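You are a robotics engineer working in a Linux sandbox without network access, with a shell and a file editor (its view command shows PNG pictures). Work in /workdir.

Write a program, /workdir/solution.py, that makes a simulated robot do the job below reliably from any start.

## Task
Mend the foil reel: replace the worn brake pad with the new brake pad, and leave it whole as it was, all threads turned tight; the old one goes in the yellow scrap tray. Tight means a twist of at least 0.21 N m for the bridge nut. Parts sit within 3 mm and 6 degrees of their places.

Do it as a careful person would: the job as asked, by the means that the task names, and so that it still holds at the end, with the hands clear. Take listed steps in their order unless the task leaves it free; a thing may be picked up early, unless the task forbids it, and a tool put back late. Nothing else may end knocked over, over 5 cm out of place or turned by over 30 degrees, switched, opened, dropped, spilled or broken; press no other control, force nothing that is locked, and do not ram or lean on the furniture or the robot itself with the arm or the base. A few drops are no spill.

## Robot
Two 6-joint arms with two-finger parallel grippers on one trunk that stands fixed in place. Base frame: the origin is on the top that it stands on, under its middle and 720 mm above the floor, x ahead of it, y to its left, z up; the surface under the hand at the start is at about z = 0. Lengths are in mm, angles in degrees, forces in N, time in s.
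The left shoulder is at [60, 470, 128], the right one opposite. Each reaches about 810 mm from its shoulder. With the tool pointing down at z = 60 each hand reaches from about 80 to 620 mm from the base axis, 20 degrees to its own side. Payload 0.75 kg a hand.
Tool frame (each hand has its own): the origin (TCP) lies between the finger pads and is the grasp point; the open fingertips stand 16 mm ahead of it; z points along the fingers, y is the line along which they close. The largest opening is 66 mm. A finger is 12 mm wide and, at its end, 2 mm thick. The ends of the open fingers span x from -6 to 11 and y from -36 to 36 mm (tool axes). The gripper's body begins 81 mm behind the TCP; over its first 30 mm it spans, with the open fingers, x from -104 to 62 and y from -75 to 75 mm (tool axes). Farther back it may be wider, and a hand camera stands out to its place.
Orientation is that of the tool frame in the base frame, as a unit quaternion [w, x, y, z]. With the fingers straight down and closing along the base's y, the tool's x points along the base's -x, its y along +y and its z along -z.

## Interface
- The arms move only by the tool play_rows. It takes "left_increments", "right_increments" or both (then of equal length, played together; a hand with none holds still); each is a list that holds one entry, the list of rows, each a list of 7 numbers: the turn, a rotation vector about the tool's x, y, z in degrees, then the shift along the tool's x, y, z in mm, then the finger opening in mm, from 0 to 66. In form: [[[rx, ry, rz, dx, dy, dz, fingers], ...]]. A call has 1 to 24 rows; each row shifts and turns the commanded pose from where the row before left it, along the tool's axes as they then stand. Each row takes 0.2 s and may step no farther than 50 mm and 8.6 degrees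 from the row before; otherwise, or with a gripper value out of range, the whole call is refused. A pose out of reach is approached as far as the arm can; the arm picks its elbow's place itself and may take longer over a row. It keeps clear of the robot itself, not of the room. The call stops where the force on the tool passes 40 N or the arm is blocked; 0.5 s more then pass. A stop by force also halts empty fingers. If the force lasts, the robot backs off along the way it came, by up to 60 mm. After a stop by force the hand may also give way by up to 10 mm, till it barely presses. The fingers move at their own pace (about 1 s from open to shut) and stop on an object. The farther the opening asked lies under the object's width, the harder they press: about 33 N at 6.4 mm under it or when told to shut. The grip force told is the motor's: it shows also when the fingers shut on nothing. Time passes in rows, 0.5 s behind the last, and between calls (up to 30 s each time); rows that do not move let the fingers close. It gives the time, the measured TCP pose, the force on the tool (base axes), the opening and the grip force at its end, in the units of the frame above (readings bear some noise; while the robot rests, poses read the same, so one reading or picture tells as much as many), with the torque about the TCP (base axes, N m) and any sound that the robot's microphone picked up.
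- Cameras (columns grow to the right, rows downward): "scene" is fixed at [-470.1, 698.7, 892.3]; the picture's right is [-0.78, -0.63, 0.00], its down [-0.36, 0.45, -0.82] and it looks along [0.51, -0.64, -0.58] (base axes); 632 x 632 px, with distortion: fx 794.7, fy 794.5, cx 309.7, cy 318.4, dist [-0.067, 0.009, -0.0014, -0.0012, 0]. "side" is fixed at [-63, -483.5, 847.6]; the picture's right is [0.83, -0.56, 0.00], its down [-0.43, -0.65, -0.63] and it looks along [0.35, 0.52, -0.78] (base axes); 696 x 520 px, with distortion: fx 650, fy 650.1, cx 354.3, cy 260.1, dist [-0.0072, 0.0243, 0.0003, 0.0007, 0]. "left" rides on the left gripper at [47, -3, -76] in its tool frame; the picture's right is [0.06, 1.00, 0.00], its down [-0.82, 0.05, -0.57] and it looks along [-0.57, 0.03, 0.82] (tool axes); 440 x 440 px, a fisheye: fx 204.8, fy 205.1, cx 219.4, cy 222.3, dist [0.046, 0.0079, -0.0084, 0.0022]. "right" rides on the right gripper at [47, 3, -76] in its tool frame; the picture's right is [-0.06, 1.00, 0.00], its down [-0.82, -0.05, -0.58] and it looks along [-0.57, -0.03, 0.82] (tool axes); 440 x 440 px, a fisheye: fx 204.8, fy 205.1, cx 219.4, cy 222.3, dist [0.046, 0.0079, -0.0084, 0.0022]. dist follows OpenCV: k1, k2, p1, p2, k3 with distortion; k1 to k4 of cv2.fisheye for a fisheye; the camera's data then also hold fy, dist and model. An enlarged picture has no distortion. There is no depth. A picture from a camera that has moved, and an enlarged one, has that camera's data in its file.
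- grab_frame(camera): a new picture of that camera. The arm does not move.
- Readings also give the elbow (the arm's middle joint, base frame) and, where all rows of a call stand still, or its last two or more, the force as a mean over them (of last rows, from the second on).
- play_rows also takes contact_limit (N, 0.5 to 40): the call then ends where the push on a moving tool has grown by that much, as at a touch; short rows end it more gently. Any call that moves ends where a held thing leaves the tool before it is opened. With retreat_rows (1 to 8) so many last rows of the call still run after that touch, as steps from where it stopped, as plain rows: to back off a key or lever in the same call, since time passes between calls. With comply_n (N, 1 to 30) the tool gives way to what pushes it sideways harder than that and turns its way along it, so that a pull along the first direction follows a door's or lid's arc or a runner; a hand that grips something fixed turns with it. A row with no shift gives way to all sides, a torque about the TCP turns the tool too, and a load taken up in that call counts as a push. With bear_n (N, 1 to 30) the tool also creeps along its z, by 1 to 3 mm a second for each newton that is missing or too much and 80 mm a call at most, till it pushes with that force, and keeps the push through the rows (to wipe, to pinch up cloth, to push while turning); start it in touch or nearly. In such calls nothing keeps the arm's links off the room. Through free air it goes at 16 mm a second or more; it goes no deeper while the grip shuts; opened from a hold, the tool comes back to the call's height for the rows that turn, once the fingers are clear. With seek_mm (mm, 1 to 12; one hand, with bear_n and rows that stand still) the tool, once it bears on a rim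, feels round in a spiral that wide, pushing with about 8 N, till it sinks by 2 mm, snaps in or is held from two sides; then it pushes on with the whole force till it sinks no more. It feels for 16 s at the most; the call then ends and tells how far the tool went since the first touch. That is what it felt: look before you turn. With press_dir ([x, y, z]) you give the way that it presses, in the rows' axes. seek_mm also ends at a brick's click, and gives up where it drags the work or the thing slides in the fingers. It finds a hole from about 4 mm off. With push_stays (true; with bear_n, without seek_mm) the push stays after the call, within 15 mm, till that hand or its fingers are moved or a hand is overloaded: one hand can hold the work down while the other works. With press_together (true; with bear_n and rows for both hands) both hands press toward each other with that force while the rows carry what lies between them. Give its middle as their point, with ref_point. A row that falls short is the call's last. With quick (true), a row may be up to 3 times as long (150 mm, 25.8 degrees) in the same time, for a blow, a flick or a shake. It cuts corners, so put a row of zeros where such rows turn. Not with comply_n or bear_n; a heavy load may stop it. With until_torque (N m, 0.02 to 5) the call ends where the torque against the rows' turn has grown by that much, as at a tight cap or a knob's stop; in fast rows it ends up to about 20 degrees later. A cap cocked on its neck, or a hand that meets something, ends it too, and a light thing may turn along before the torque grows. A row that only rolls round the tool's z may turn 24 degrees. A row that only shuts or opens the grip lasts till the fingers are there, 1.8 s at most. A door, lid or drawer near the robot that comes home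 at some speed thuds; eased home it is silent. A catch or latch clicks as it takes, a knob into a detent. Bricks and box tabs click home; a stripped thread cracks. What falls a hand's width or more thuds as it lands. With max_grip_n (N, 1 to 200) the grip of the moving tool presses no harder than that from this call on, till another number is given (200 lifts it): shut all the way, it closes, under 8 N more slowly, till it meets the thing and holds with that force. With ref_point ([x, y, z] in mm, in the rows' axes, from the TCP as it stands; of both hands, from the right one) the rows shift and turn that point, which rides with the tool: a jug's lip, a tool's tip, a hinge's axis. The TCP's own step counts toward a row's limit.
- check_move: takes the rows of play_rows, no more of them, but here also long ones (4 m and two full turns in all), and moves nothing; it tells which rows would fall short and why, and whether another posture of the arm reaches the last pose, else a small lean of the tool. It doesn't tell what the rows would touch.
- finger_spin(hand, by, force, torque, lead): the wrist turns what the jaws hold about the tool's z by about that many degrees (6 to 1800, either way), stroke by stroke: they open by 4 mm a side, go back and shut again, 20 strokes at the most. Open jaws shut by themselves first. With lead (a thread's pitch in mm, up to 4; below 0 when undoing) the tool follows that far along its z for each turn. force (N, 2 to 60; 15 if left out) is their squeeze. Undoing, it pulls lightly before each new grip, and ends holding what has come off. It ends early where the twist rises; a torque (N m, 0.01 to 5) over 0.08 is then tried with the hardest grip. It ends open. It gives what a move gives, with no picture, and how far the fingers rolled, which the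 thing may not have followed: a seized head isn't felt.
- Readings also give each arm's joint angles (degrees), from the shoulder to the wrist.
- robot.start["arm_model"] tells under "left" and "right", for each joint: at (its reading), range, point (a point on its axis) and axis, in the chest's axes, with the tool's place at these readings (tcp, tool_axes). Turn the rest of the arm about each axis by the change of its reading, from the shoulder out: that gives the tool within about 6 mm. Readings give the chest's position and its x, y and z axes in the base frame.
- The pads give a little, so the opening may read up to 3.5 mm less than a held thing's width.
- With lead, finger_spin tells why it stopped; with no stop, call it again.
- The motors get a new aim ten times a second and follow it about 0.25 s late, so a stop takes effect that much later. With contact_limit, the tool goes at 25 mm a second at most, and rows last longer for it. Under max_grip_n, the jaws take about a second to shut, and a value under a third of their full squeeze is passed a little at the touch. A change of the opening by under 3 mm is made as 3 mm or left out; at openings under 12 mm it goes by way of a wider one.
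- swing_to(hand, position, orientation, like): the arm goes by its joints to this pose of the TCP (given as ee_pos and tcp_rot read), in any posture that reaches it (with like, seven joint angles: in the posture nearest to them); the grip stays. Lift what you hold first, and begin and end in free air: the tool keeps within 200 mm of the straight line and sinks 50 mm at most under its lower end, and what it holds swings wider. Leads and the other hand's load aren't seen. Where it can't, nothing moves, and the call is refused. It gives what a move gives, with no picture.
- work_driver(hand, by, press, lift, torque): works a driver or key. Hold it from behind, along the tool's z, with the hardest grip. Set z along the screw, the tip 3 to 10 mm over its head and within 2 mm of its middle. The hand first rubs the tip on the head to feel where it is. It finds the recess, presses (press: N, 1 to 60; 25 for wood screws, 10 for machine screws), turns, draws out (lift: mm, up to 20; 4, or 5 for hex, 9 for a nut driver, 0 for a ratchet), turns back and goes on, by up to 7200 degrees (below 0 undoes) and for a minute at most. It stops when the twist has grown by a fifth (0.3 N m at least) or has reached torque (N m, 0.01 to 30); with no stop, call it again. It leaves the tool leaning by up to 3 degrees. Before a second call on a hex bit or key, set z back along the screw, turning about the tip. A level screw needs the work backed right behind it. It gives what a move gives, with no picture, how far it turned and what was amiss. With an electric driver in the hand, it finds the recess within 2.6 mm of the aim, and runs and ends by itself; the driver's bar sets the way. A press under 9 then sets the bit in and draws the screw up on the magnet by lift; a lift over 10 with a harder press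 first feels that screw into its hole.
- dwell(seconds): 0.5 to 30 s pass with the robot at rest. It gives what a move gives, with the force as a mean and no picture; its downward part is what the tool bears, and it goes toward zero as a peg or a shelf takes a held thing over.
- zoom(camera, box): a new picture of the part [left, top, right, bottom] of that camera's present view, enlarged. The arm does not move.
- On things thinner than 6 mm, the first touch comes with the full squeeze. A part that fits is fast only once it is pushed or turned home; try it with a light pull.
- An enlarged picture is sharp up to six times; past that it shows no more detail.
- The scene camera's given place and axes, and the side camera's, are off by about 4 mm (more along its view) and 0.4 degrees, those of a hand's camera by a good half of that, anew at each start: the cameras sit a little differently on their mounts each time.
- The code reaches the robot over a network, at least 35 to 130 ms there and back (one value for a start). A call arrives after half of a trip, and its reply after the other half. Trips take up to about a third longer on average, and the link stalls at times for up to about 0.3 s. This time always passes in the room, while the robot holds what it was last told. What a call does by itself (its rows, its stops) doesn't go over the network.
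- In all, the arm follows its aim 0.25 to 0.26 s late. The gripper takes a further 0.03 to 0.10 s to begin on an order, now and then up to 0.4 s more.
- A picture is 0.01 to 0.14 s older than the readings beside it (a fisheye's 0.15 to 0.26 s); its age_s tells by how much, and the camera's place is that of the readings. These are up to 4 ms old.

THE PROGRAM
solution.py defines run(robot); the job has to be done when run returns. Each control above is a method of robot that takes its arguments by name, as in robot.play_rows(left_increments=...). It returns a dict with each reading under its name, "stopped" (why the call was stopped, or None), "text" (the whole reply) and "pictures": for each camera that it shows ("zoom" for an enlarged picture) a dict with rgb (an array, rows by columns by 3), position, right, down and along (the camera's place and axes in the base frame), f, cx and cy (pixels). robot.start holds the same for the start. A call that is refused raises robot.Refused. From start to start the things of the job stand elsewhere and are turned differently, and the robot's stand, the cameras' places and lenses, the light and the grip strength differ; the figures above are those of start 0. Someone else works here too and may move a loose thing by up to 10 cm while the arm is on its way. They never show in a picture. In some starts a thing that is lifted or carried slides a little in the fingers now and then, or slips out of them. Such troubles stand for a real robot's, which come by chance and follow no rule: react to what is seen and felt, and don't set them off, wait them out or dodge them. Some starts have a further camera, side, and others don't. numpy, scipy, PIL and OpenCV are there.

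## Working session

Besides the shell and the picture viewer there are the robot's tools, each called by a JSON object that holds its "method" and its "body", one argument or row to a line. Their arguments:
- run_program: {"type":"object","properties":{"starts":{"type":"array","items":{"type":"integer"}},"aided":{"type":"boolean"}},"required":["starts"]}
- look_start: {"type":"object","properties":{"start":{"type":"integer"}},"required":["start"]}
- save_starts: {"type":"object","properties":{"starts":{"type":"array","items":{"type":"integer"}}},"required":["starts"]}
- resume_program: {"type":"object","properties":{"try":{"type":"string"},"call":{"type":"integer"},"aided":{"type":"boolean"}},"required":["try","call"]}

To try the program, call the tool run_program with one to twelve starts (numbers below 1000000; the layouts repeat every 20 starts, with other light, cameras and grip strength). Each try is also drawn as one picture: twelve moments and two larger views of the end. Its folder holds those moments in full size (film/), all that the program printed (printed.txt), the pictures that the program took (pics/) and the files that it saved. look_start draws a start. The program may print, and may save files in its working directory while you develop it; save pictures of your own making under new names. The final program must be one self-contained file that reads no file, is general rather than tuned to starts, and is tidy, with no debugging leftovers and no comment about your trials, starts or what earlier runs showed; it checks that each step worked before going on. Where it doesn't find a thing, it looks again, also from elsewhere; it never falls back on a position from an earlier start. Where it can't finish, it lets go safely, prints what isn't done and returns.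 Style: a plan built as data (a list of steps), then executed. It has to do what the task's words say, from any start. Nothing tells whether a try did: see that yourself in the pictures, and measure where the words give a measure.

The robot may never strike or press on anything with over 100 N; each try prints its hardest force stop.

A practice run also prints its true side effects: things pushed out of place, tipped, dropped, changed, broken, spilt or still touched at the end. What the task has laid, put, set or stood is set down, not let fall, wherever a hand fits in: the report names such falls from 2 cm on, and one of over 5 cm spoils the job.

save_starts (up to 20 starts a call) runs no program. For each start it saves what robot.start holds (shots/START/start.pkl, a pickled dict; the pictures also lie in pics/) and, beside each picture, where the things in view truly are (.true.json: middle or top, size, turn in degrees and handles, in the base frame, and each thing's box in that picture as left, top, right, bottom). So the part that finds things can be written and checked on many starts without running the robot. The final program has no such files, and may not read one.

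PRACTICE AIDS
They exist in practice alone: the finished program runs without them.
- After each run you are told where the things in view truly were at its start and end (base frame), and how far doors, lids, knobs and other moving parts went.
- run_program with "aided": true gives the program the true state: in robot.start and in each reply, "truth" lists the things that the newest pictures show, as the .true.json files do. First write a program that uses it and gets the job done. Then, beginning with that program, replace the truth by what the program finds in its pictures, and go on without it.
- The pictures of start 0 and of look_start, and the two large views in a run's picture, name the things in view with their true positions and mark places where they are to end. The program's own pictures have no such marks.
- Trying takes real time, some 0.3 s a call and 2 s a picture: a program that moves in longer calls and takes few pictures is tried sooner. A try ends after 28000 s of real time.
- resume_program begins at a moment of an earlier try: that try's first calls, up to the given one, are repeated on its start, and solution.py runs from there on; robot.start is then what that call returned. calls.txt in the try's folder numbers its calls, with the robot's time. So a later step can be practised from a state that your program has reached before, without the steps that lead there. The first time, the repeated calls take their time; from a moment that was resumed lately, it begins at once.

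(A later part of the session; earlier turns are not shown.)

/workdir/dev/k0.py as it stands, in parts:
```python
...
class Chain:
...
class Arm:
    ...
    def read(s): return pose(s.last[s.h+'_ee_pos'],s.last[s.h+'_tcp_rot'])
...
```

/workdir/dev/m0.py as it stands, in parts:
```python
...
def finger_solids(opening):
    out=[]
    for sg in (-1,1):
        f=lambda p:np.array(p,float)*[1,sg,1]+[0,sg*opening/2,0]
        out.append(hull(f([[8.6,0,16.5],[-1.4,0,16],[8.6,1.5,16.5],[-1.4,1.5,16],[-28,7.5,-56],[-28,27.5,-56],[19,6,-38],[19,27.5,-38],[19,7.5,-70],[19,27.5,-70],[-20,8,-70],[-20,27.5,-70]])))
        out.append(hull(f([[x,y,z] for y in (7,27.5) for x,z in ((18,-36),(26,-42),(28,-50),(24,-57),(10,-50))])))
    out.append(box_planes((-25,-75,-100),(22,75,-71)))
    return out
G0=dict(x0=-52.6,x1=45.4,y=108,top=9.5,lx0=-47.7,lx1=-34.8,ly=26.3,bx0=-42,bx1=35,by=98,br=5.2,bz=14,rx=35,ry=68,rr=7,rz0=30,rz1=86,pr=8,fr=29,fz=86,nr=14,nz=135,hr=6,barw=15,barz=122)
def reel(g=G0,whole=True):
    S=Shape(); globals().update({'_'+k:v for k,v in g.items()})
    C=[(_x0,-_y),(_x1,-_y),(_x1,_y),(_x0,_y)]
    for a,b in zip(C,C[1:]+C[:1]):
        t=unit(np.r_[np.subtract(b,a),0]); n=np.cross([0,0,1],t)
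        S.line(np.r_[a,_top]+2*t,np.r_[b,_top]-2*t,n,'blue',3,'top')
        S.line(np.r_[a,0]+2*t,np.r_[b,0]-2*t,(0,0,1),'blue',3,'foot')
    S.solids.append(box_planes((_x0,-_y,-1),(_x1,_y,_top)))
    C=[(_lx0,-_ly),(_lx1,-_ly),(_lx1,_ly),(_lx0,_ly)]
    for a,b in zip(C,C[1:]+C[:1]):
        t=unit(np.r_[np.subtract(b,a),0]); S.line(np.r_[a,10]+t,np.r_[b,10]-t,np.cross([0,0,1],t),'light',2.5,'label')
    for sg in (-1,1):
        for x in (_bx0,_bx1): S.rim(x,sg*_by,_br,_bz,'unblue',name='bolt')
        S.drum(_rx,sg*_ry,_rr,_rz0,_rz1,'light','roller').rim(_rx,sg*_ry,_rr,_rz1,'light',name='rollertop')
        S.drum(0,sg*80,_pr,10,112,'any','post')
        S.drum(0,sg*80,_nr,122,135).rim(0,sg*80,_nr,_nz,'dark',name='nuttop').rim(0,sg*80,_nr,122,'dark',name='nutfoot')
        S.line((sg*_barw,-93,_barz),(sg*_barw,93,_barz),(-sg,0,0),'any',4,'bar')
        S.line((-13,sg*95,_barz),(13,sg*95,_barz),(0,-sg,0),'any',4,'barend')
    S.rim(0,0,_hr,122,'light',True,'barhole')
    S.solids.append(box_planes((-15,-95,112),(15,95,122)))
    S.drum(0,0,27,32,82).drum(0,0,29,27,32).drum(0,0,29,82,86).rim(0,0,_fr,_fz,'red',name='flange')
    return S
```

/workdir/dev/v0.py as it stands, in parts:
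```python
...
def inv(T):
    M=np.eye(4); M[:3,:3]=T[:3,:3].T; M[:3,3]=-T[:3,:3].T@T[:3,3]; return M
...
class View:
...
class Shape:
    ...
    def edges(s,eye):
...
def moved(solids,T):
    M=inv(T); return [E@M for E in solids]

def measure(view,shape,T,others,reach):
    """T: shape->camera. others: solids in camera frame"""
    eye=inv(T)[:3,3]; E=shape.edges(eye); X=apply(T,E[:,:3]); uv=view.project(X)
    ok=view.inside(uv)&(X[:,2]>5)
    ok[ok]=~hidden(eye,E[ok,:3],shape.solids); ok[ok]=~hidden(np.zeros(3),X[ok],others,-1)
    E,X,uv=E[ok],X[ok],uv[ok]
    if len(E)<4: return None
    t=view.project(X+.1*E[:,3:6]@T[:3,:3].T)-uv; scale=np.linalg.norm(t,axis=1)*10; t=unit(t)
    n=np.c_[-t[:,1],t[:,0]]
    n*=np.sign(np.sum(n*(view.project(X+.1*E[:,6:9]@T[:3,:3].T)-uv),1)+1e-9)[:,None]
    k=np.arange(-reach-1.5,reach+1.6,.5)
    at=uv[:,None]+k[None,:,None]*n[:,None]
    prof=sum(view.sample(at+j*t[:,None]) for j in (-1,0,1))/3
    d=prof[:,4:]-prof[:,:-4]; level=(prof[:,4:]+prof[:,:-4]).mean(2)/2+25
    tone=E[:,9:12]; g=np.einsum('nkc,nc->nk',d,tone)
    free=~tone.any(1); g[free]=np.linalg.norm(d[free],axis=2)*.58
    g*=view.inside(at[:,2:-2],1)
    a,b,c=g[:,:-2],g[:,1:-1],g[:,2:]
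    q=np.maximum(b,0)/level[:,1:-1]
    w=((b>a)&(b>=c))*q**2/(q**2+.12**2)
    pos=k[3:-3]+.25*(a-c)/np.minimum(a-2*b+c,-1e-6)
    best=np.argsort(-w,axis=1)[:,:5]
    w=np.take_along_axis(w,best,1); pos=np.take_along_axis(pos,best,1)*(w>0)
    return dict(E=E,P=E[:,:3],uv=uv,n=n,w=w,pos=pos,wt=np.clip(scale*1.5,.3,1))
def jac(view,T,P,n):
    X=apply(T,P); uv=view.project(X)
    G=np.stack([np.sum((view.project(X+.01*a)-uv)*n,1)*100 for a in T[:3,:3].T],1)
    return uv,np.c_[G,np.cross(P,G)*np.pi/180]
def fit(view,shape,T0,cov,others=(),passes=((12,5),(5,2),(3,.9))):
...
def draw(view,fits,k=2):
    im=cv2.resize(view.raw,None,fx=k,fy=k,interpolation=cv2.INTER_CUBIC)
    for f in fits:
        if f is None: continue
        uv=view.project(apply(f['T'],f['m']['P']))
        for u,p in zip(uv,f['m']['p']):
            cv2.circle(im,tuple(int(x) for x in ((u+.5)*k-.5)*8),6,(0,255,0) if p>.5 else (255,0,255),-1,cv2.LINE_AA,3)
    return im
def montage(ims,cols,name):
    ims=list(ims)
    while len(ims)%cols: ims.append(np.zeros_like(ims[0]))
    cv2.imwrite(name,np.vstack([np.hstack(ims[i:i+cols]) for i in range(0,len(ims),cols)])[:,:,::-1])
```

View /workdir/pics/a.png

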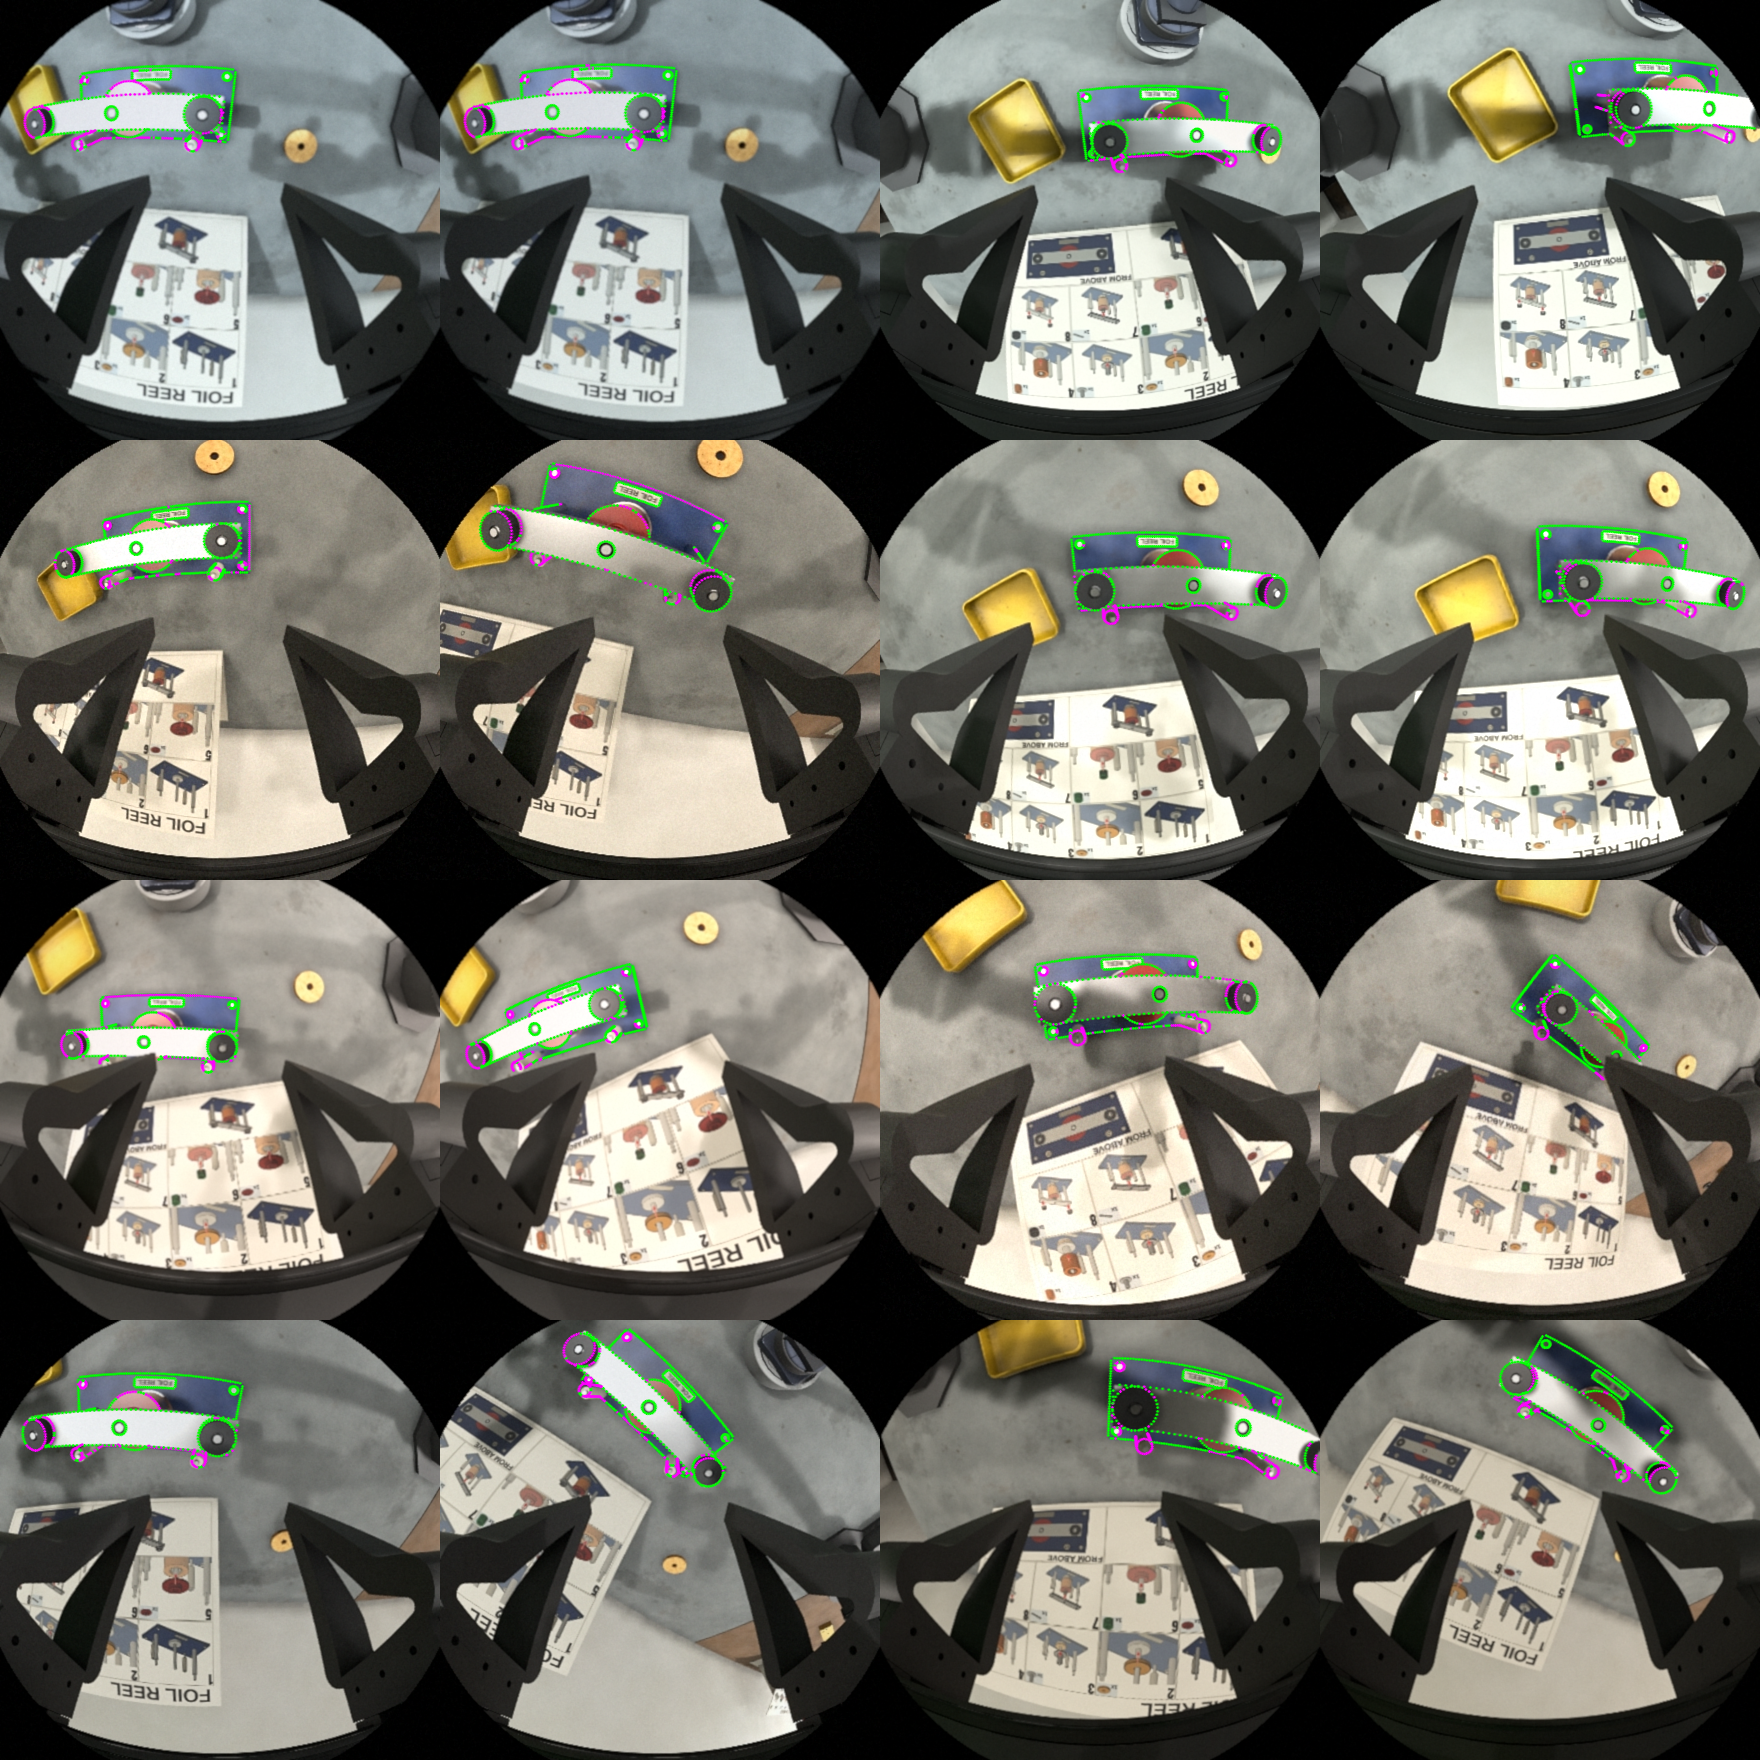

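```bash
cd /workdir; python3 - <<'E'
import re
s=open('dev/v0.py').read()
s=s.replace("return dict(E=E,P=E[:,:3],","return dict(ok=ok,eye=eye,E=E,P=E[:,:3],")
open('dev/v0.py','w').write(s)
E
cat > dev/ba.py <<'E'
from m0 import *
def bundle(items,build,g,free,iters=4,passes=((5,2),(3,.9))):
    """items: dicts with v,T,others,(kw)"""
    g=dict(g)
    for it in range(iters):
        H=np.eye(len(free))*.5; b=np.zeros(len(free)); sup=[]; cache={}
        for o in items:
            kw=o.get('kw',{}); key=str(kw)
            if key not in cache: cache[key]=(build(g,**kw),[build({**g,k:g[k]+1e-4},**kw) for k in free])
            S,Sd=cache[key]
            f=fit(o['v'],S,o['T'],o.get('cov',np.diag(np.array([5,5,5,2,2,2])**2)),o['others'],passes if it==iters-1 else ((5,2),(4,2.5)))
            if f is None: continue
            o['T']=f['T']; o['f']=f; m=f['m']; o['names']=S.allnames; sup.append(f['support'])
            _,J=jac(o['v'],f['T'],m['P'],m['n']); E0=S.edges(m['eye'])
            D=[]
            for s in Sd:
                E=s.edges(m['eye'])
                D.append(np.sum((E[m['ok'],:3]-m['P'])*1e4*J[:,:3],1) if len(E)==len(E0) else np.zeros(len(J)))
            D=np.array(D).T; w=m['p']*m['wt']
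            A=(J.T*w)@J+np.linalg.inv(o.get('cov',np.eye(6)*1e4)); B=(J.T*w)@D
            H+=(D.T*w)@D-B.T@np.linalg.solve(A,B); b+=D.T@(w*m['r'])-B.T@np.linalg.solve(A,J.T@(w*m['r']))
        d=np.linalg.solve(H,b)
        for k,x in zip(free,d): g[k]=round(float(g[k]+np.clip(1.4*x,-1,1)),2)+.003
        print(round(np.mean(sup),3),{k:round(g[k],2) for k in free})
    st={}
    for o in items:
        if 'f' in o:
            m=o['f']['m']
            for e,p,r in zip(m['E'],m['p'],m['r']): st.setdefault(o['names'][int(e[12])],[]).append((p,r))
    for k,a in st.items():
        a=np.array(a); print(k,len(a),'p',a[:,0].mean().round(2),'bias',np.average(a[:,1],weights=a[:,0]+1e-9).round(2),'rms',np.sqrt(np.average(a[:,1]**2,weights=a[:,0]+1e-9)).round(2))
    return g
E
cat > dev/cal2.py <<'E'
import sys,pickle; sys.path.insert(0,'dev')
from ba import *
out=pickle.load(open('dev/cal1.pkl','rb')); items=[]
for (s,h),L in out.items():
    for o in L:
        o['v']=View(o['l']['pics'][h]); o['T']=o['f']['T']; o['others']=moved(finger_solids(66),inv(o['M'])); items.append(o)
g=bundle(items,reel,G0,[k for k in G0 if k not in('barz','nz')],7)
print(g)
for o in items: o['true']=o['W']@inv(o['T'])@inv(o['M'])
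montage([draw(o['v'],[o['f']],3)[:700] for o in items[3::19]],2,'pics/a.png')
for o in items: del o['v']
pickle.dump(out,open('dev/cal2.pkl','wb'))
E
time python3 dev/cal2.py
```

```text
0.661 {'x0': -51.6, 'x1': 46.4, 'y': 108.96, 'top': 8.5, 'lx0': -46.97, 'lx1': -33.8, 'ly': 26.47, 'bx0': -41.0, 'bx1': 36.0, 'by': 97.54, 'br': 5.4, 'bz': 13.0, 'rx': 36.0, 'ry': 67.0, 'rr': 6.64, 'rz0': 30.0, 'rz1': 85.05, 'pr': 7.71, 'fr': 29.65, 'fz': 85.0, 'nr': 13.58, 'hr': 5.55, 'barw': 15.0}
0.683 {'x0': -50.97, 'x1': 47.4, 'y': 108.61, 'top': 7.5, 'lx0': -46.62, 'lx1': -32.8, 'ly': 26.37, 'bx0': -40.0, 'bx1': 37.0, 'by': 97.51, 'br': 5.42, 'bz': 12.0, 'rx': 37.0, 'ry': 66.12, 'rr': 6.67, 'rz0': 30.02, 'rz1': 84.05, 'pr': 7.22, 'fr': 29.45, 'fz': 85.18, 'nr': 13.53, 'hr': 5.7, 'barw': 15.0}
0.69 {'x0': -50.88, 'x1': 48.4, 'y': 108.62, 'top': 7.11, 'lx0': -46.44, 'lx1': -32.84, 'ly': 26.38, 'bx0': -39.48, 'bx1': 38.0, 'by': 97.43, 'br': 5.44, 'bz': 11.0, 'rx': 37.99, 'ry': 66.17, 'rr': 6.77, 'rz0': 30.03, 'rz1': 83.56, 'pr': 7.03, 'fr': 29.45, 'fz': 85.22, 'nr': 13.51, 'hr': 5.64, 'barw': 15.0}
0.695 {'x0': -50.86, 'x1': 49.4, 'y': 108.65, 'top': 7.17, 'lx0': -46.45, 'lx1': -32.77, 'ly': 26.38, 'bx0': -39.57, 'bx1': 39.0, 'by': 97.45, 'br': 5.44, 'bz': 10.0, 'rx': 37.84, 'ry': 66.16, 'rr': 6.77, 'rz0': 30.04, 'rz1': 83.65, 'pr': 7.0, 'fr': 29.45, 'fz': 85.22, 'nr': 13.51, 'hr': 5.67, 'barw': 15.0}
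0.701 {'x0': -50.83, 'x1': 50.08, 'y': 108.7, 'top': 6.99, 'lx0': -46.4, 'lx1': -32.75, 'ly': 26.38, 'bx0': -39.53, 'bx1': 39.18, 'by': 97.47, 'br': 5.45, 'bz': 9.46, 'rx': 37.88, 'ry': 66.18, 'rr': 6.78, 'rz0': 30.05, 'rz1': 83.64, 'pr': 7.0, 'fr': 29.46, 'fz': 85.23, 'nr': 13.52, 'hr': 5.66, 'barw': 15.0}
0.698 {'x0': -50.83, 'x1': 49.93, 'y': 108.71, 'top': 6.99, 'lx0': -46.39, 'lx1': -32.74, 'ly': 26.39, 'bx0': -39.54, 'bx1': 39.17, 'by': 97.48, 'br': 5.44, 'bz': 9.56, 'rx': 37.87, 'ry': 66.19, 'rr': 6.77, 'rz0': 30.06, 'rz1': 83.65, 'pr': 6.99, 'fr': 29.46, 'fz': 85.24, 'nr': 13.52, 'hr': 5.66, 'barw': 15.0}
0.675 {'x0': -50.75, 'x1': 49.97, 'y': 108.65, 'top': 7.05, 'lx0': -46.33, 'lx1': -32.68, 'ly': 26.37, 'bx0': -39.48, 'bx1': 39.19, 'by': 97.43, 'br': 5.43, 'bz': 9.55, 'rx': 37.92, 'ry': 66.14, 'rr': 6.78, 'rz0': 30.05, 'rz1': 83.64, 'pr': 7.04, 'fr': 29.42, 'fz': 85.24, 'nr': 13.43, 'hr': 5.66, 'barw': 15.0}
top 16071 p 0.74 bias -0.03 rms 0.28
foot 4792 p 0.29 bias 0.27 rms 0.4
label 4560 p 0.85 bias -0.0 rms 0.2
bolt 5894 p 0.61 bias 0.02 rms 0.39
rollertop 4203 p 0.67 bias 0.0 rms 0.35
nuttop 6030 p 0.55 bias -0.05 rms 0.46
nutfoot 3200 p 0.7 bias 0.32 rms 0.57
bar 7730 p 0.79 bias -0.0 rms 0.32
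barend 532 p 0.72 bias 0.02 rms 0.47
barhole 1831 p 0.85 bias 0.02 rms 0.19
flange 3729 p 0.74 bias 0.0 rms 0.33
roller 4190 p 0.49 bias -0.08 rms 0.44
post 1551 p 0.66 bias -0.03 rms 0.39
{'x0': -50.747, 'x1': 49.973, 'y': 108.653, 'top': 7.053, 'lx0': -46.327, 'lx1': -32.677, 'ly': 26.373, 'bx0': -39.477, 'bx1': 39.193, 'by': 97.433, 'br': 5.433, 'bz': 9.553, 'rx': 37.923, 'ry': 66.143, 'rr': 6.783, 'rz0': 30.053, 'rz1': 83.643, 'pr': 7.043, 'fr': 29.423000000000002, 'fz': 85.243, 'nr': 13.433, 'nz': 135, 'hr': 5.663, 'barw': 15.003, 'barz': 122}
real	0m33.511s
user	0m33.085s
sys	0m0.551s
```

View /workdir/pics/a.png

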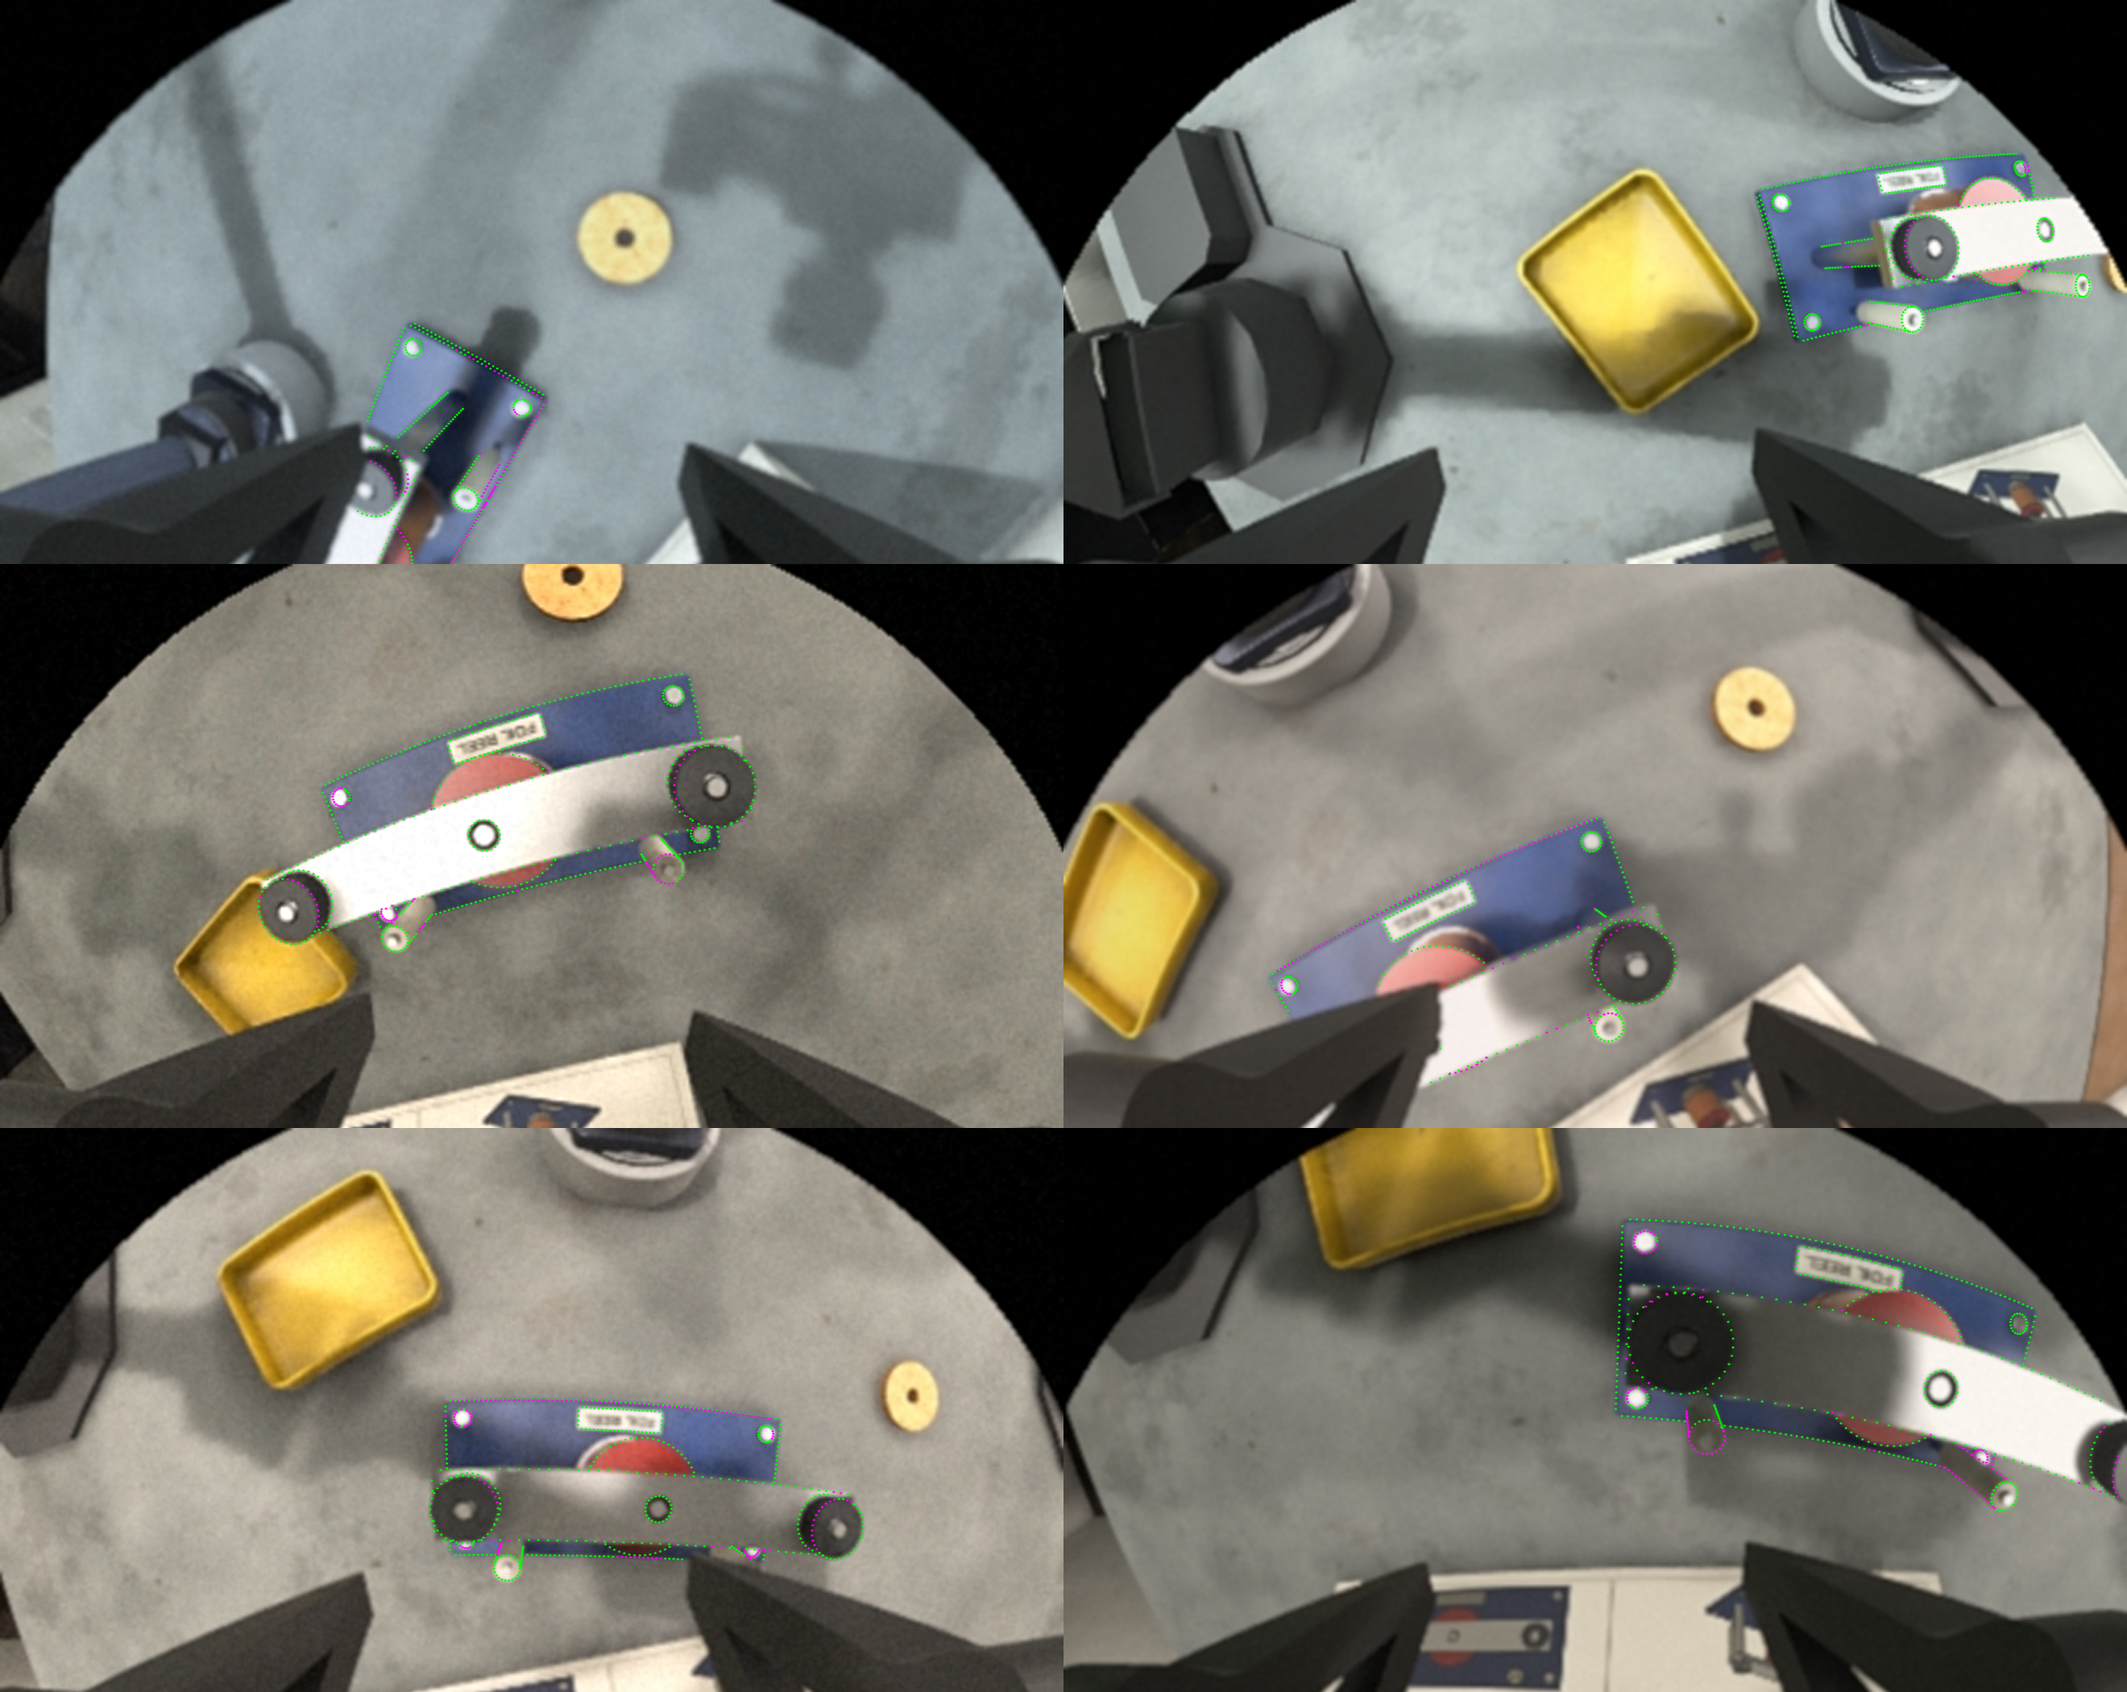

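```bash
cd /workdir; python3 - <<'E'
s=open('dev/m0.py').read()
a=s.index('G0=dict'); b=s.index('def reel')
s=s[:a]+"G0=dict(x1=50.3,y=108.5,top=7.5,lz=8,lx0=-46.3,lx1=-32.7,ly=26.4,bx1=39.3,by=97.4,br=5.4,bz=10,rx=37.9,ry=66.1,rr=6.8,rz0=30,rz1=83.6,pr=7,fr=29.4,fz=85.2,nr=13.5,nz=135,hr=5.7,barw=15,barz=122)\n"+s[b:]
s=s.replace("    C=[(_x0,-_y)","    _x0=-_x1;_bx0=-_bx1\n    C=[(_x0,-_y)").replace("np.r_[a,10]+t,np.r_[b,10]-t","np.r_[a,_lz]+t,np.r_[b,_lz]-t")
open('dev/m0.py','w').write(s)
E
sed -i 's/,7)$/,4)/' dev/cal2.py; python3 dev/cal2.py | tail -15
cat > dev/cal3.py <<'E'
import sys,pickle; sys.path.insert(0,'dev')
from m0 import *; from k0 import Chain
from scipy.optimize import least_squares
np.set_printoptions(precision=2,suppress=True,linewidth=190)
out=pickle.load(open('dev/cal2.pkl','rb'))
for (s,h),L in out.items():
    ch=Chain(L[0]['model']); Q=[];QT=[];QC=[]
    for o in L:
        q=np.array(o['l']['r'][h+'_joint angles'])[ch.idx]; qi=ch.ik(o['tool'],q); Q.append(qi); QT.append(ch.ik(o['true'],q)); QC.append(ch.ik(o['l']['cmd'],q))
        o['dq']=qi-q
    Q=np.array(Q);QT=np.array(QT);QC=np.array(QC)
    print(s,h,'ik-read',np.mean([o['dq'] for o in L],0),np.std([o['dq'] for o in L],0))
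    D=QT-Q; mv=np.diff(Q,axis=0,prepend=Q[:1])
    print('  true-read mean',D.mean(0),'std',D.std(0))
    if s in(9,10):
        for i in range(len(L)): print('     d',D[i]-D.mean(0),'move',mv[i].round(1),'cmd-q',QC[i]-Q[i])
E
python3 dev/cal3.py
```

```text
0.659 {'x1': 50.72, 'y': 109.29, 'top': 5.31, 'lz': 7.37, 'lx0': -46.38, 'lx1': -32.59, 'ly': 26.56, 'bx1': 39.52, 'by': 97.89, 'br': 5.46, 'bz': 8.14, 'rx': 38.16, 'ry': 66.28, 'rr': 6.8, 'rz0': 30.04, 'rz1': 83.23, 'pr': 7.05, 'fr': 29.46, 'fz': 85.0, 'nr': 13.46, 'hr': 5.66, 'barw': 15.01}
top 16108 p 0.74 bias -0.02 rms 0.27
foot 6313 p 0.22 bias 0.2 rms 0.34
label 4560 p 0.85 bias -0.0 rms 0.17
bolt 5888 p 0.6 bias 0.02 rms 0.4
rollertop 4203 p 0.67 bias 0.01 rms 0.36
nuttop 6030 p 0.55 bias -0.05 rms 0.46
nutfoot 3204 p 0.7 bias 0.31 rms 0.56
bar 7720 p 0.79 bias 0.0 rms 0.33
barend 528 p 0.72 bias -0.02 rms 0.46
barhole 1831 p 0.85 bias 0.02 rms 0.2
flange 3733 p 0.74 bias 0.0 rms 0.35
roller 4199 p 0.48 bias -0.07 rms 0.45
post 1553 p 0.66 bias -0.04 rms 0.4
{'x1': 50.723, 'y': 109.293, 'top': 5.313, 'lz': 7.373, 'lx0': -46.377, 'lx1': -32.587, 'ly': 26.563, 'bx1': 39.523, 'by': 97.893, 'br': 5.463, 'bz': 8.143, 'rx': 38.163, 'ry': 66.283, 'rr': 6.803, 'rz0': 30.043, 'rz1': 83.233, 'pr': 7.053, 'fr': 29.463, 'fz': 85.003, 'nr': 13.463000000000001, 'nz': 135, 'hr': 5.663, 'barw': 15.013, 'barz': 122}
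2 left ik-read [-0.01 -0.04  0.01 -0.03 -0.05  0.01] [0.03 0.04 0.06 0.06 0.03 0.05]
  true-read mean [-0.94  0.84 -1.36  0.05  3.76  0.83] std [0.08 0.14 0.27 0.21 0.2  0.21]
2 right ik-read [-0.04  0.06 -0.07 -0.06  0.03 -0.04] [0.05 0.04 0.05 0.04 0.04 0.05]
  true-read mean [-0.35  0.58 -1.15 -0.3   2.45  2.14] std [0.19 0.17 0.33 0.23 0.23 0.24]
4 left ik-read [ 0.    0.01 -0.   -0.07  0.02 -0.02] [0.03 0.04 0.05 0.04 0.04 0.04]
  true-read mean [ 2.41 -0.49  0.88 -2.78 -3.26 -2.84] std [0.17 0.21 0.37 0.27 0.39 0.27]
4 right ik-read [-0.04 -0.01 -0.01  0.   -0.08 -0.01] [0.04 0.08 0.18 0.03 0.09 0.04]
  true-read mean [-0.12  1.43 -2.85 -0.72  3.11  0.6 ] std [0.19 0.53 0.91 0.29 0.51 0.32]
9 left ik-read [-0.01  0.04 -0.08  0.01  0.09 -0.03] [0.03 0.04 0.07 0.05 0.06 0.03]
  true-read mean [ 0.3   0.3  -0.63 -0.26  0.13  1.42] std [0.14 0.24 0.45 0.17 0.41 0.14]
     d [-0.12  0.12 -0.11  0.16  0.03 -0.07] move [0. 0. 0. 0. 0. 0.] cmd-q [ 0.32  0.2  -0.4   0.49 -0.06  0.59]
     d [ 0.38  0.29 -0.72 -0.44  0.62  0.38] move [ -6.7  -1.5   3.2  -3.9   0.7 -23.8] cmd-q [-0.05 -1.22  0.8  -0.07 -0.31 -0.43]
     d [-0.01  0.05 -0.12  0.04  0.21  0.03] move [  6.4  -3.2  10.7   1.  -11.   39.4] cmd-q [ 0.24 -0.91  0.4   0.19 -0.05  0.15]
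     d [-0.17  0.13 -0.18  0.2   0.12 -0.22] move [  5.    1.2  -8.8  -7.4  -2.3 -12.1] cmd-q [ 0.17  0.41 -0.8   0.16 -0.19 -0.43]
     d [-0.15  0.15 -0.21  0.27  0.13 -0.03] move [ -0.8  11.3 -10.5   3.6  16.5 -25.3] cmd-q [-0.27  0.19 -0.3   0.12 -0.14 -0.25]
     d [ 0.06 -0.09  0.13 -0.11 -0.09  0.05] move [ -2.2   1.1  -0.8  -3.   -9.4 -24. ] cmd-q [-0.42  0.18  0.15  0.16  0.09 -0.41]
     d [-0.02 -0.21  0.37  0.   -0.32 -0.06] move [ 4.1 -4.3  3.3 -1.4 -6.2 98.2] cmd-q [ 0.18 -1.36  0.56  0.1  -0.45  0.54]
     d [ 0.04 -0.17  0.28 -0.03 -0.26  0.05] move [-4.1 -4.5  5.1 10.5  3.6 -5. ] cmd-q [-0.33 -1.    0.52  0.45  0.11 -0.3 ]
     d [-0.13  0.05 -0.03  0.16  0.07 -0.11] move [  2.4   8.4  -6.7 -10.6   4.5 -87. ] cmd-q [ 0.32  0.04  0.51  0.03 -0.19 -0.27]
     d [ 0.11 -0.35  0.53 -0.16 -0.48  0.05] move [ -2.    7.4 -18.9   0.7   9.6  73.8] cmd-q [-0.45 -0.5   1.03  0.21 -0.97  0.35]
     d [-0.01 -0.39  0.72 -0.   -0.62 -0.02] move [  0.2  -4.7  17.8   5.6 -11.1  11. ] cmd-q [ 0.19 -1.45  1.07  0.44 -0.68  0.23]
     d [ 0.03 -0.09  0.24 -0.08 -0.22  0.03] move [ -1.1  -6.6   1.2   0.1  -6.5 -72.6] cmd-q [-0.52 -1.39  0.79  0.44 -0.69 -0.69]
     d [ 0.1   0.56 -1.02 -0.08  1.    0.1 ] move [  1.4 -18.   23.5  -5.4  -4.   -5.7] cmd-q [ 0.33 -0.76  0.48 -0.27 -0.25 -0.09]
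     d [-0.1  -0.06  0.11  0.08 -0.2  -0.16] move [  1.7  15.4 -19.6  -0.2   6.5  37.5] cmd-q [ 0.16 -0.01 -0.02  0.2  -0.47  0.33]
9 right ik-read [-0.06 -0.13  0.22  0.05 -0.12 -0.03] [0.03 0.06 0.08 0.03 0.05 0.07]
  true-read mean [-1.14  0.11 -0.95  2.78  1.48  0.86] std [0.12 0.32 0.51 0.2  0.44 0.24]
     d [ 0.07 -0.36  0.58 -0.1  -0.44  0.1 ] move [0. 0. 0. 0. 0. 0.] cmd-q [ 0.31  0.54 -0.83  0.08  0.08  0.34]
     d [ 0.12  0.13 -0.4  -0.18  0.36  0.18] move [  1.2  -4.   -1.   -4.9   7.2 -41.7] cmd-q [ 0.24 -0.59 -0.73  0.17  0.1  -0.51]
     d [ 0.07  0.01 -0.23 -0.16  0.33  0.13] move [-1.4 -5.9 12.1 -1.5 -8.5 -0. ] cmd-q [-0.25 -0.31 -0.15 -0.11  0.16  0.23]
     d [-0.18 -0.09  0.28  0.27 -0.18 -0.28] move [ 4.   7.8 -7.2  3.7 -0.4 53.9] cmd-q [ 0.29  0.46 -0.59  0.43 -0.11  0.48]
     d [-0.07 -0.48  0.73  0.21 -0.69 -0.13] move [  3.8   3.8 -11.8  -7.    7.1  33.9] cmd-q [ 0.32  0.62 -0.91 -0.01  0.18  0.18]
     d [-0.05  0.57 -0.62  0.03  0.62  0.26] move [ -5.3  -7.   17.9   8.7  -3.2 -80.5] cmd-q [-0.19 -0.58  0.03  0.09  0.18 -0.18]
     d [ 0.21  0.29 -0.72 -0.29  0.62  0.21] move [ -3.4  -2.   -6.8  -3.2   7.1 -15.1] cmd-q [-0.22 -0.29 -1.15  0.05  0.27 -0.6 ]
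     d [-0.15  0.19 -0.15  0.25  0.13 -0.22] move [ 6.8  4.7 -5.5 -4.2 -4.9 25.6] cmd-q [ 0.03  0.7  -1.08  0.23  0.27  0.13]
     d [-0.11  0.52 -0.68  0.2   0.37 -0.52] move [-1.3 -3.3  8.7 -1.   3.7 13.6] cmd-q [-0.38 -0.6   0.13  0.08  0.08  0.02]
     d [-0.07  0.01  0.05  0.08 -0.2   0.02] move [ -0.   13.2 -26.5   9.   13.3  11. ] cmd-q [ 0.01  0.39 -0.34  0.47 -0.27  0.42]
     d [ 0.09 -0.09  0.01 -0.2  -0.05  0.15] move [ -6.3  -8.8  20.7   0.4 -16.2 -12.5] cmd-q [-0.25 -0.76  0.12 -0.02  0.02 -0.44]
     d [ 0.16  0.12 -0.25 -0.24  0.29  0.32] move [  1.5  -1.5   3.5   1.2   2.8 -22.4] cmd-q [ 0.35 -0.38 -0.16  0.03  0.42 -0.13]
     d [-0.15 -0.48  0.83  0.24 -0.7  -0.32] move [ 5.7  4.4 -9.4 -3.6 -1.8 71.3] cmd-q [ 0.18  0.45 -0.64  0.28  0.14  0.18]
     d [ 0.04 -0.34  0.55 -0.1  -0.48  0.09] move [-3.9 -0.2  0.2  4.9  5.3 -3.8] cmd-q [-0.29 -0.71 -0.06  0.45  0.2  -0.17]
10 left ik-read [-0.02  0.   -0.01  0.03 -0.08  0.06] [0.03 0.04 0.09 0.04 0.06 0.06]
  true-read mean [ 0.82  0.07 -0.82  0.12 -1.37  6.93] std [0.11 0.36 0.66 0.21 0.49 0.31]
     d [-0.08 -0.1   0.32 -0.06 -0.09 -0.24] move [0. 0. 0. 0. 0. 0.] cmd-q [ 0.1   0.35 -0.55  0.1   0.2   0.07]
     d [-0.   -0.25  0.44 -0.23 -0.04 -0.09] move [  0.9   8.7 -19.8   0.6   7.6  36.5] cmd-q [ 0.31 -0.05  0.18  0.19 -0.1   0.24]
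     d [-0.06 -0.16  0.27 -0.05 -0.28 -0.04] move [ 0.   0.5  0.5  4.   3.9 -1. ] cmd-q [-0.43  0.31  0.17  0.39  0.23 -0.67]
     d [-0.06 -0.39  0.87 -0.09 -0.65 -0.06] move [ -1.9   6.   -1.7   4.6  -0.9 -29.2] cmd-q [-0.4   0.47 -0.62  0.19  0.23 -0.55]
     d [-0.19  0.48 -0.57  0.4  -0.03 -0.67] move [  3.2 -13.7  15.4  -7.7  -1.1  17.8] cmd-q [ 0.37 -1.59  0.68 -0.42  0.42  1.31]
     d [-0.05  0.22 -0.39  0.03  0.3  -0.12] move [ 0. -0.  0. -0.  0.  0.] cmd-q [ -0.26  -1.54  10.21   0.03 -20.39 -56.14]
     d [ 0.05  0.32 -0.6  -0.09  0.67  0.34] move [ -1.8  -8.1  10.8   2.8  -7.3 -11.7] cmd-q [ -3.38   6.1   -0.54   2.69 -12.66 -60.19]
     d [-0.05  0.37 -0.8  -0.    0.57 -0.57] move [  0.3  14.4 -30.8  -5.4  22.8  11.6] cmd-q [  1.49  -2.27  12.56  -1.41 -23.19 -52.67]
     d [ 0.14  0.49 -1.04  0.01  0.81  0.2 ] move [ -0.4 -21.3  37.5  12.  -18.2   6.9] cmd-q [ -6.47   9.71  -5.38  -5.68  -7.99 -63.3 ]
     d [ 0.16  0.1  -0.25 -0.25  0.29  0.16] move [-3.4  0.7  0.3 -1.  -8.9 13.8] cmd-q [ -3.3   14.83 -12.16   1.49  -2.71 -58.87]
     d [ 0.07 -0.84  1.43 -0.02 -0.99  0.38] move [  1.9  24.3 -42.   -5.1  26.7  50.9] cmd-q [  3.67   0.63   7.27  -3.51 -15.96 -52.9 ]
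     d [ 0.09 -0.32  0.5  -0.16 -0.41  0.22] move [ -0.3   1.9  -2.2   2.7   0.4 -36.7] cmd-q [  4.64   5.67  -2.45  -5.5   -8.84 -59.19]
     d [ 0.13 -0.07  0.   -0.04 -0.22  0.38] move [  0.6 -20.5  30.5   4.9 -12.2  30.5] cmd-q [ -2.89  10.39  -8.57  -6.36  -2.94 -66.75]
     d [-0.15  0.15 -0.19  0.54  0.07  0.12] move [  2.9  -1.3   5.8  -8.2  -3.8 -10.2] cmd-q [ -4.31   2.76   6.25  -3.75 -22.01 -72.56]
10 right ik-read [ 0.06 -0.02  0.02  0.01  0.11  0.02] [0.05 0.04 0.05 0.03 0.03 0.04]
  true-read mean [ 2.55  1.58 -1.81 -6.65  0.35 -2.52] std [0.26 0.17 0.22 0.29 0.17 0.23]
     d [-0.08 -0.24  0.35 -0.08  0.04 -0.09] move [0. 0. 0. 0. 0. 0.] cmd-q [ 0.29  0.35 -0.48  0.06 -0.25  0.21]
     d [-0.22  0.13 -0.38  0.2   0.24 -0.15] move [  8.6   9.  -20.2  -6.9   6.5 -22.3] cmd-q [-0.09  0.38 -0.64  0.36 -0.16 -0.48]
     d [ 0.15 -0.37  0.37 -0.3  -0.34  0.14] move [ -8.9  -0.9  10.3  14.6 -11.9  34.6] cmd-q [-0.25 -1.04  0.5   0.23 -0.5   0.12]
     d [-0.22  0.1  -0.09  0.25 -0.27 -0.28] move [ 7.3 -7.2  5.  -9.5 10.   7.1] cmd-q [-0.11 -0.6   0.15  0.22  0.06 -0.04]
     d [-0.24  0.32 -0.29  0.21  0.2  -0.2 ] move [ -3.3  -1.   -0.2   6.8   1.7 -35.6] cmd-q [-0.32 -0.55 -0.56  0.44 -0.06 -0.51]
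     d [ 0.07 -0.06 -0.04  0.02  0.09 -0.06] move [-1.7  8.  -5.4 -3.8 -2.9 26.5] cmd-q [-0.2   0.18 -0.65  0.13 -0.17  0.16]
     d [-0.5   0.14 -0.13  0.53  0.03 -0.38] move [  6.9  -2.3  -1.9  -4.8  -3.1 -35.7] cmd-q [-0.04 -0.98 -0.49  0.41 -0.3  -0.61]
     d [ 0.29  0.07 -0.21 -0.28  0.24  0.19] move [-10.4  -6.1   9.1   4.6   6.9  16.5] cmd-q [-0.36 -0.88  0.55  0.31 -0.21  0.22]
     d [ 0.37 -0.05  0.18 -0.45 -0.06  0.24] move [ -3.   -2.6   6.5   9.  -13.9   8. ] cmd-q [-0.35 -0.49  0.16  0.42 -0.13  0.  ]
     d [-0.19  0.    0.08  0.45 -0.03 -0.29] move [ 11.8   3.7  -6.9 -16.3   5.6   6.2] cmd-q [ 0.07  0.21 -0.4   0.06 -0.06 -0.04]
     d [ 0.41  0.13 -0.05 -0.31  0.01  0.23] move [-8.4 -2.8 -0.2 12.9  5.8 28.9] cmd-q [-0.25 -0.78  0.64  0.41 -0.31  0.07]
     d [-0.15  0.06 -0.1   0.09  0.07  0.19] move [  4.7   6.5  -8.4  -0.7  -2.2 -62.3] cmd-q [-0.03  0.04 -0.23  0.39 -0.32 -0.52]
     d [ 0.21 -0.08  0.15 -0.15 -0.1   0.09] move [-4.3 -8.9 21.5  3.6 -6.5 74.2] cmd-q [-0.34 -0.89  0.59  0.43 -0.16  0.03]
     d [ 0.08 -0.16  0.16 -0.18 -0.12  0.38] move [ -0.9  13.  -17.7   1.6   1.  -67.3] cmd-q [-0.59  0.36 -0.67  0.53  0.08 -0.63]
```

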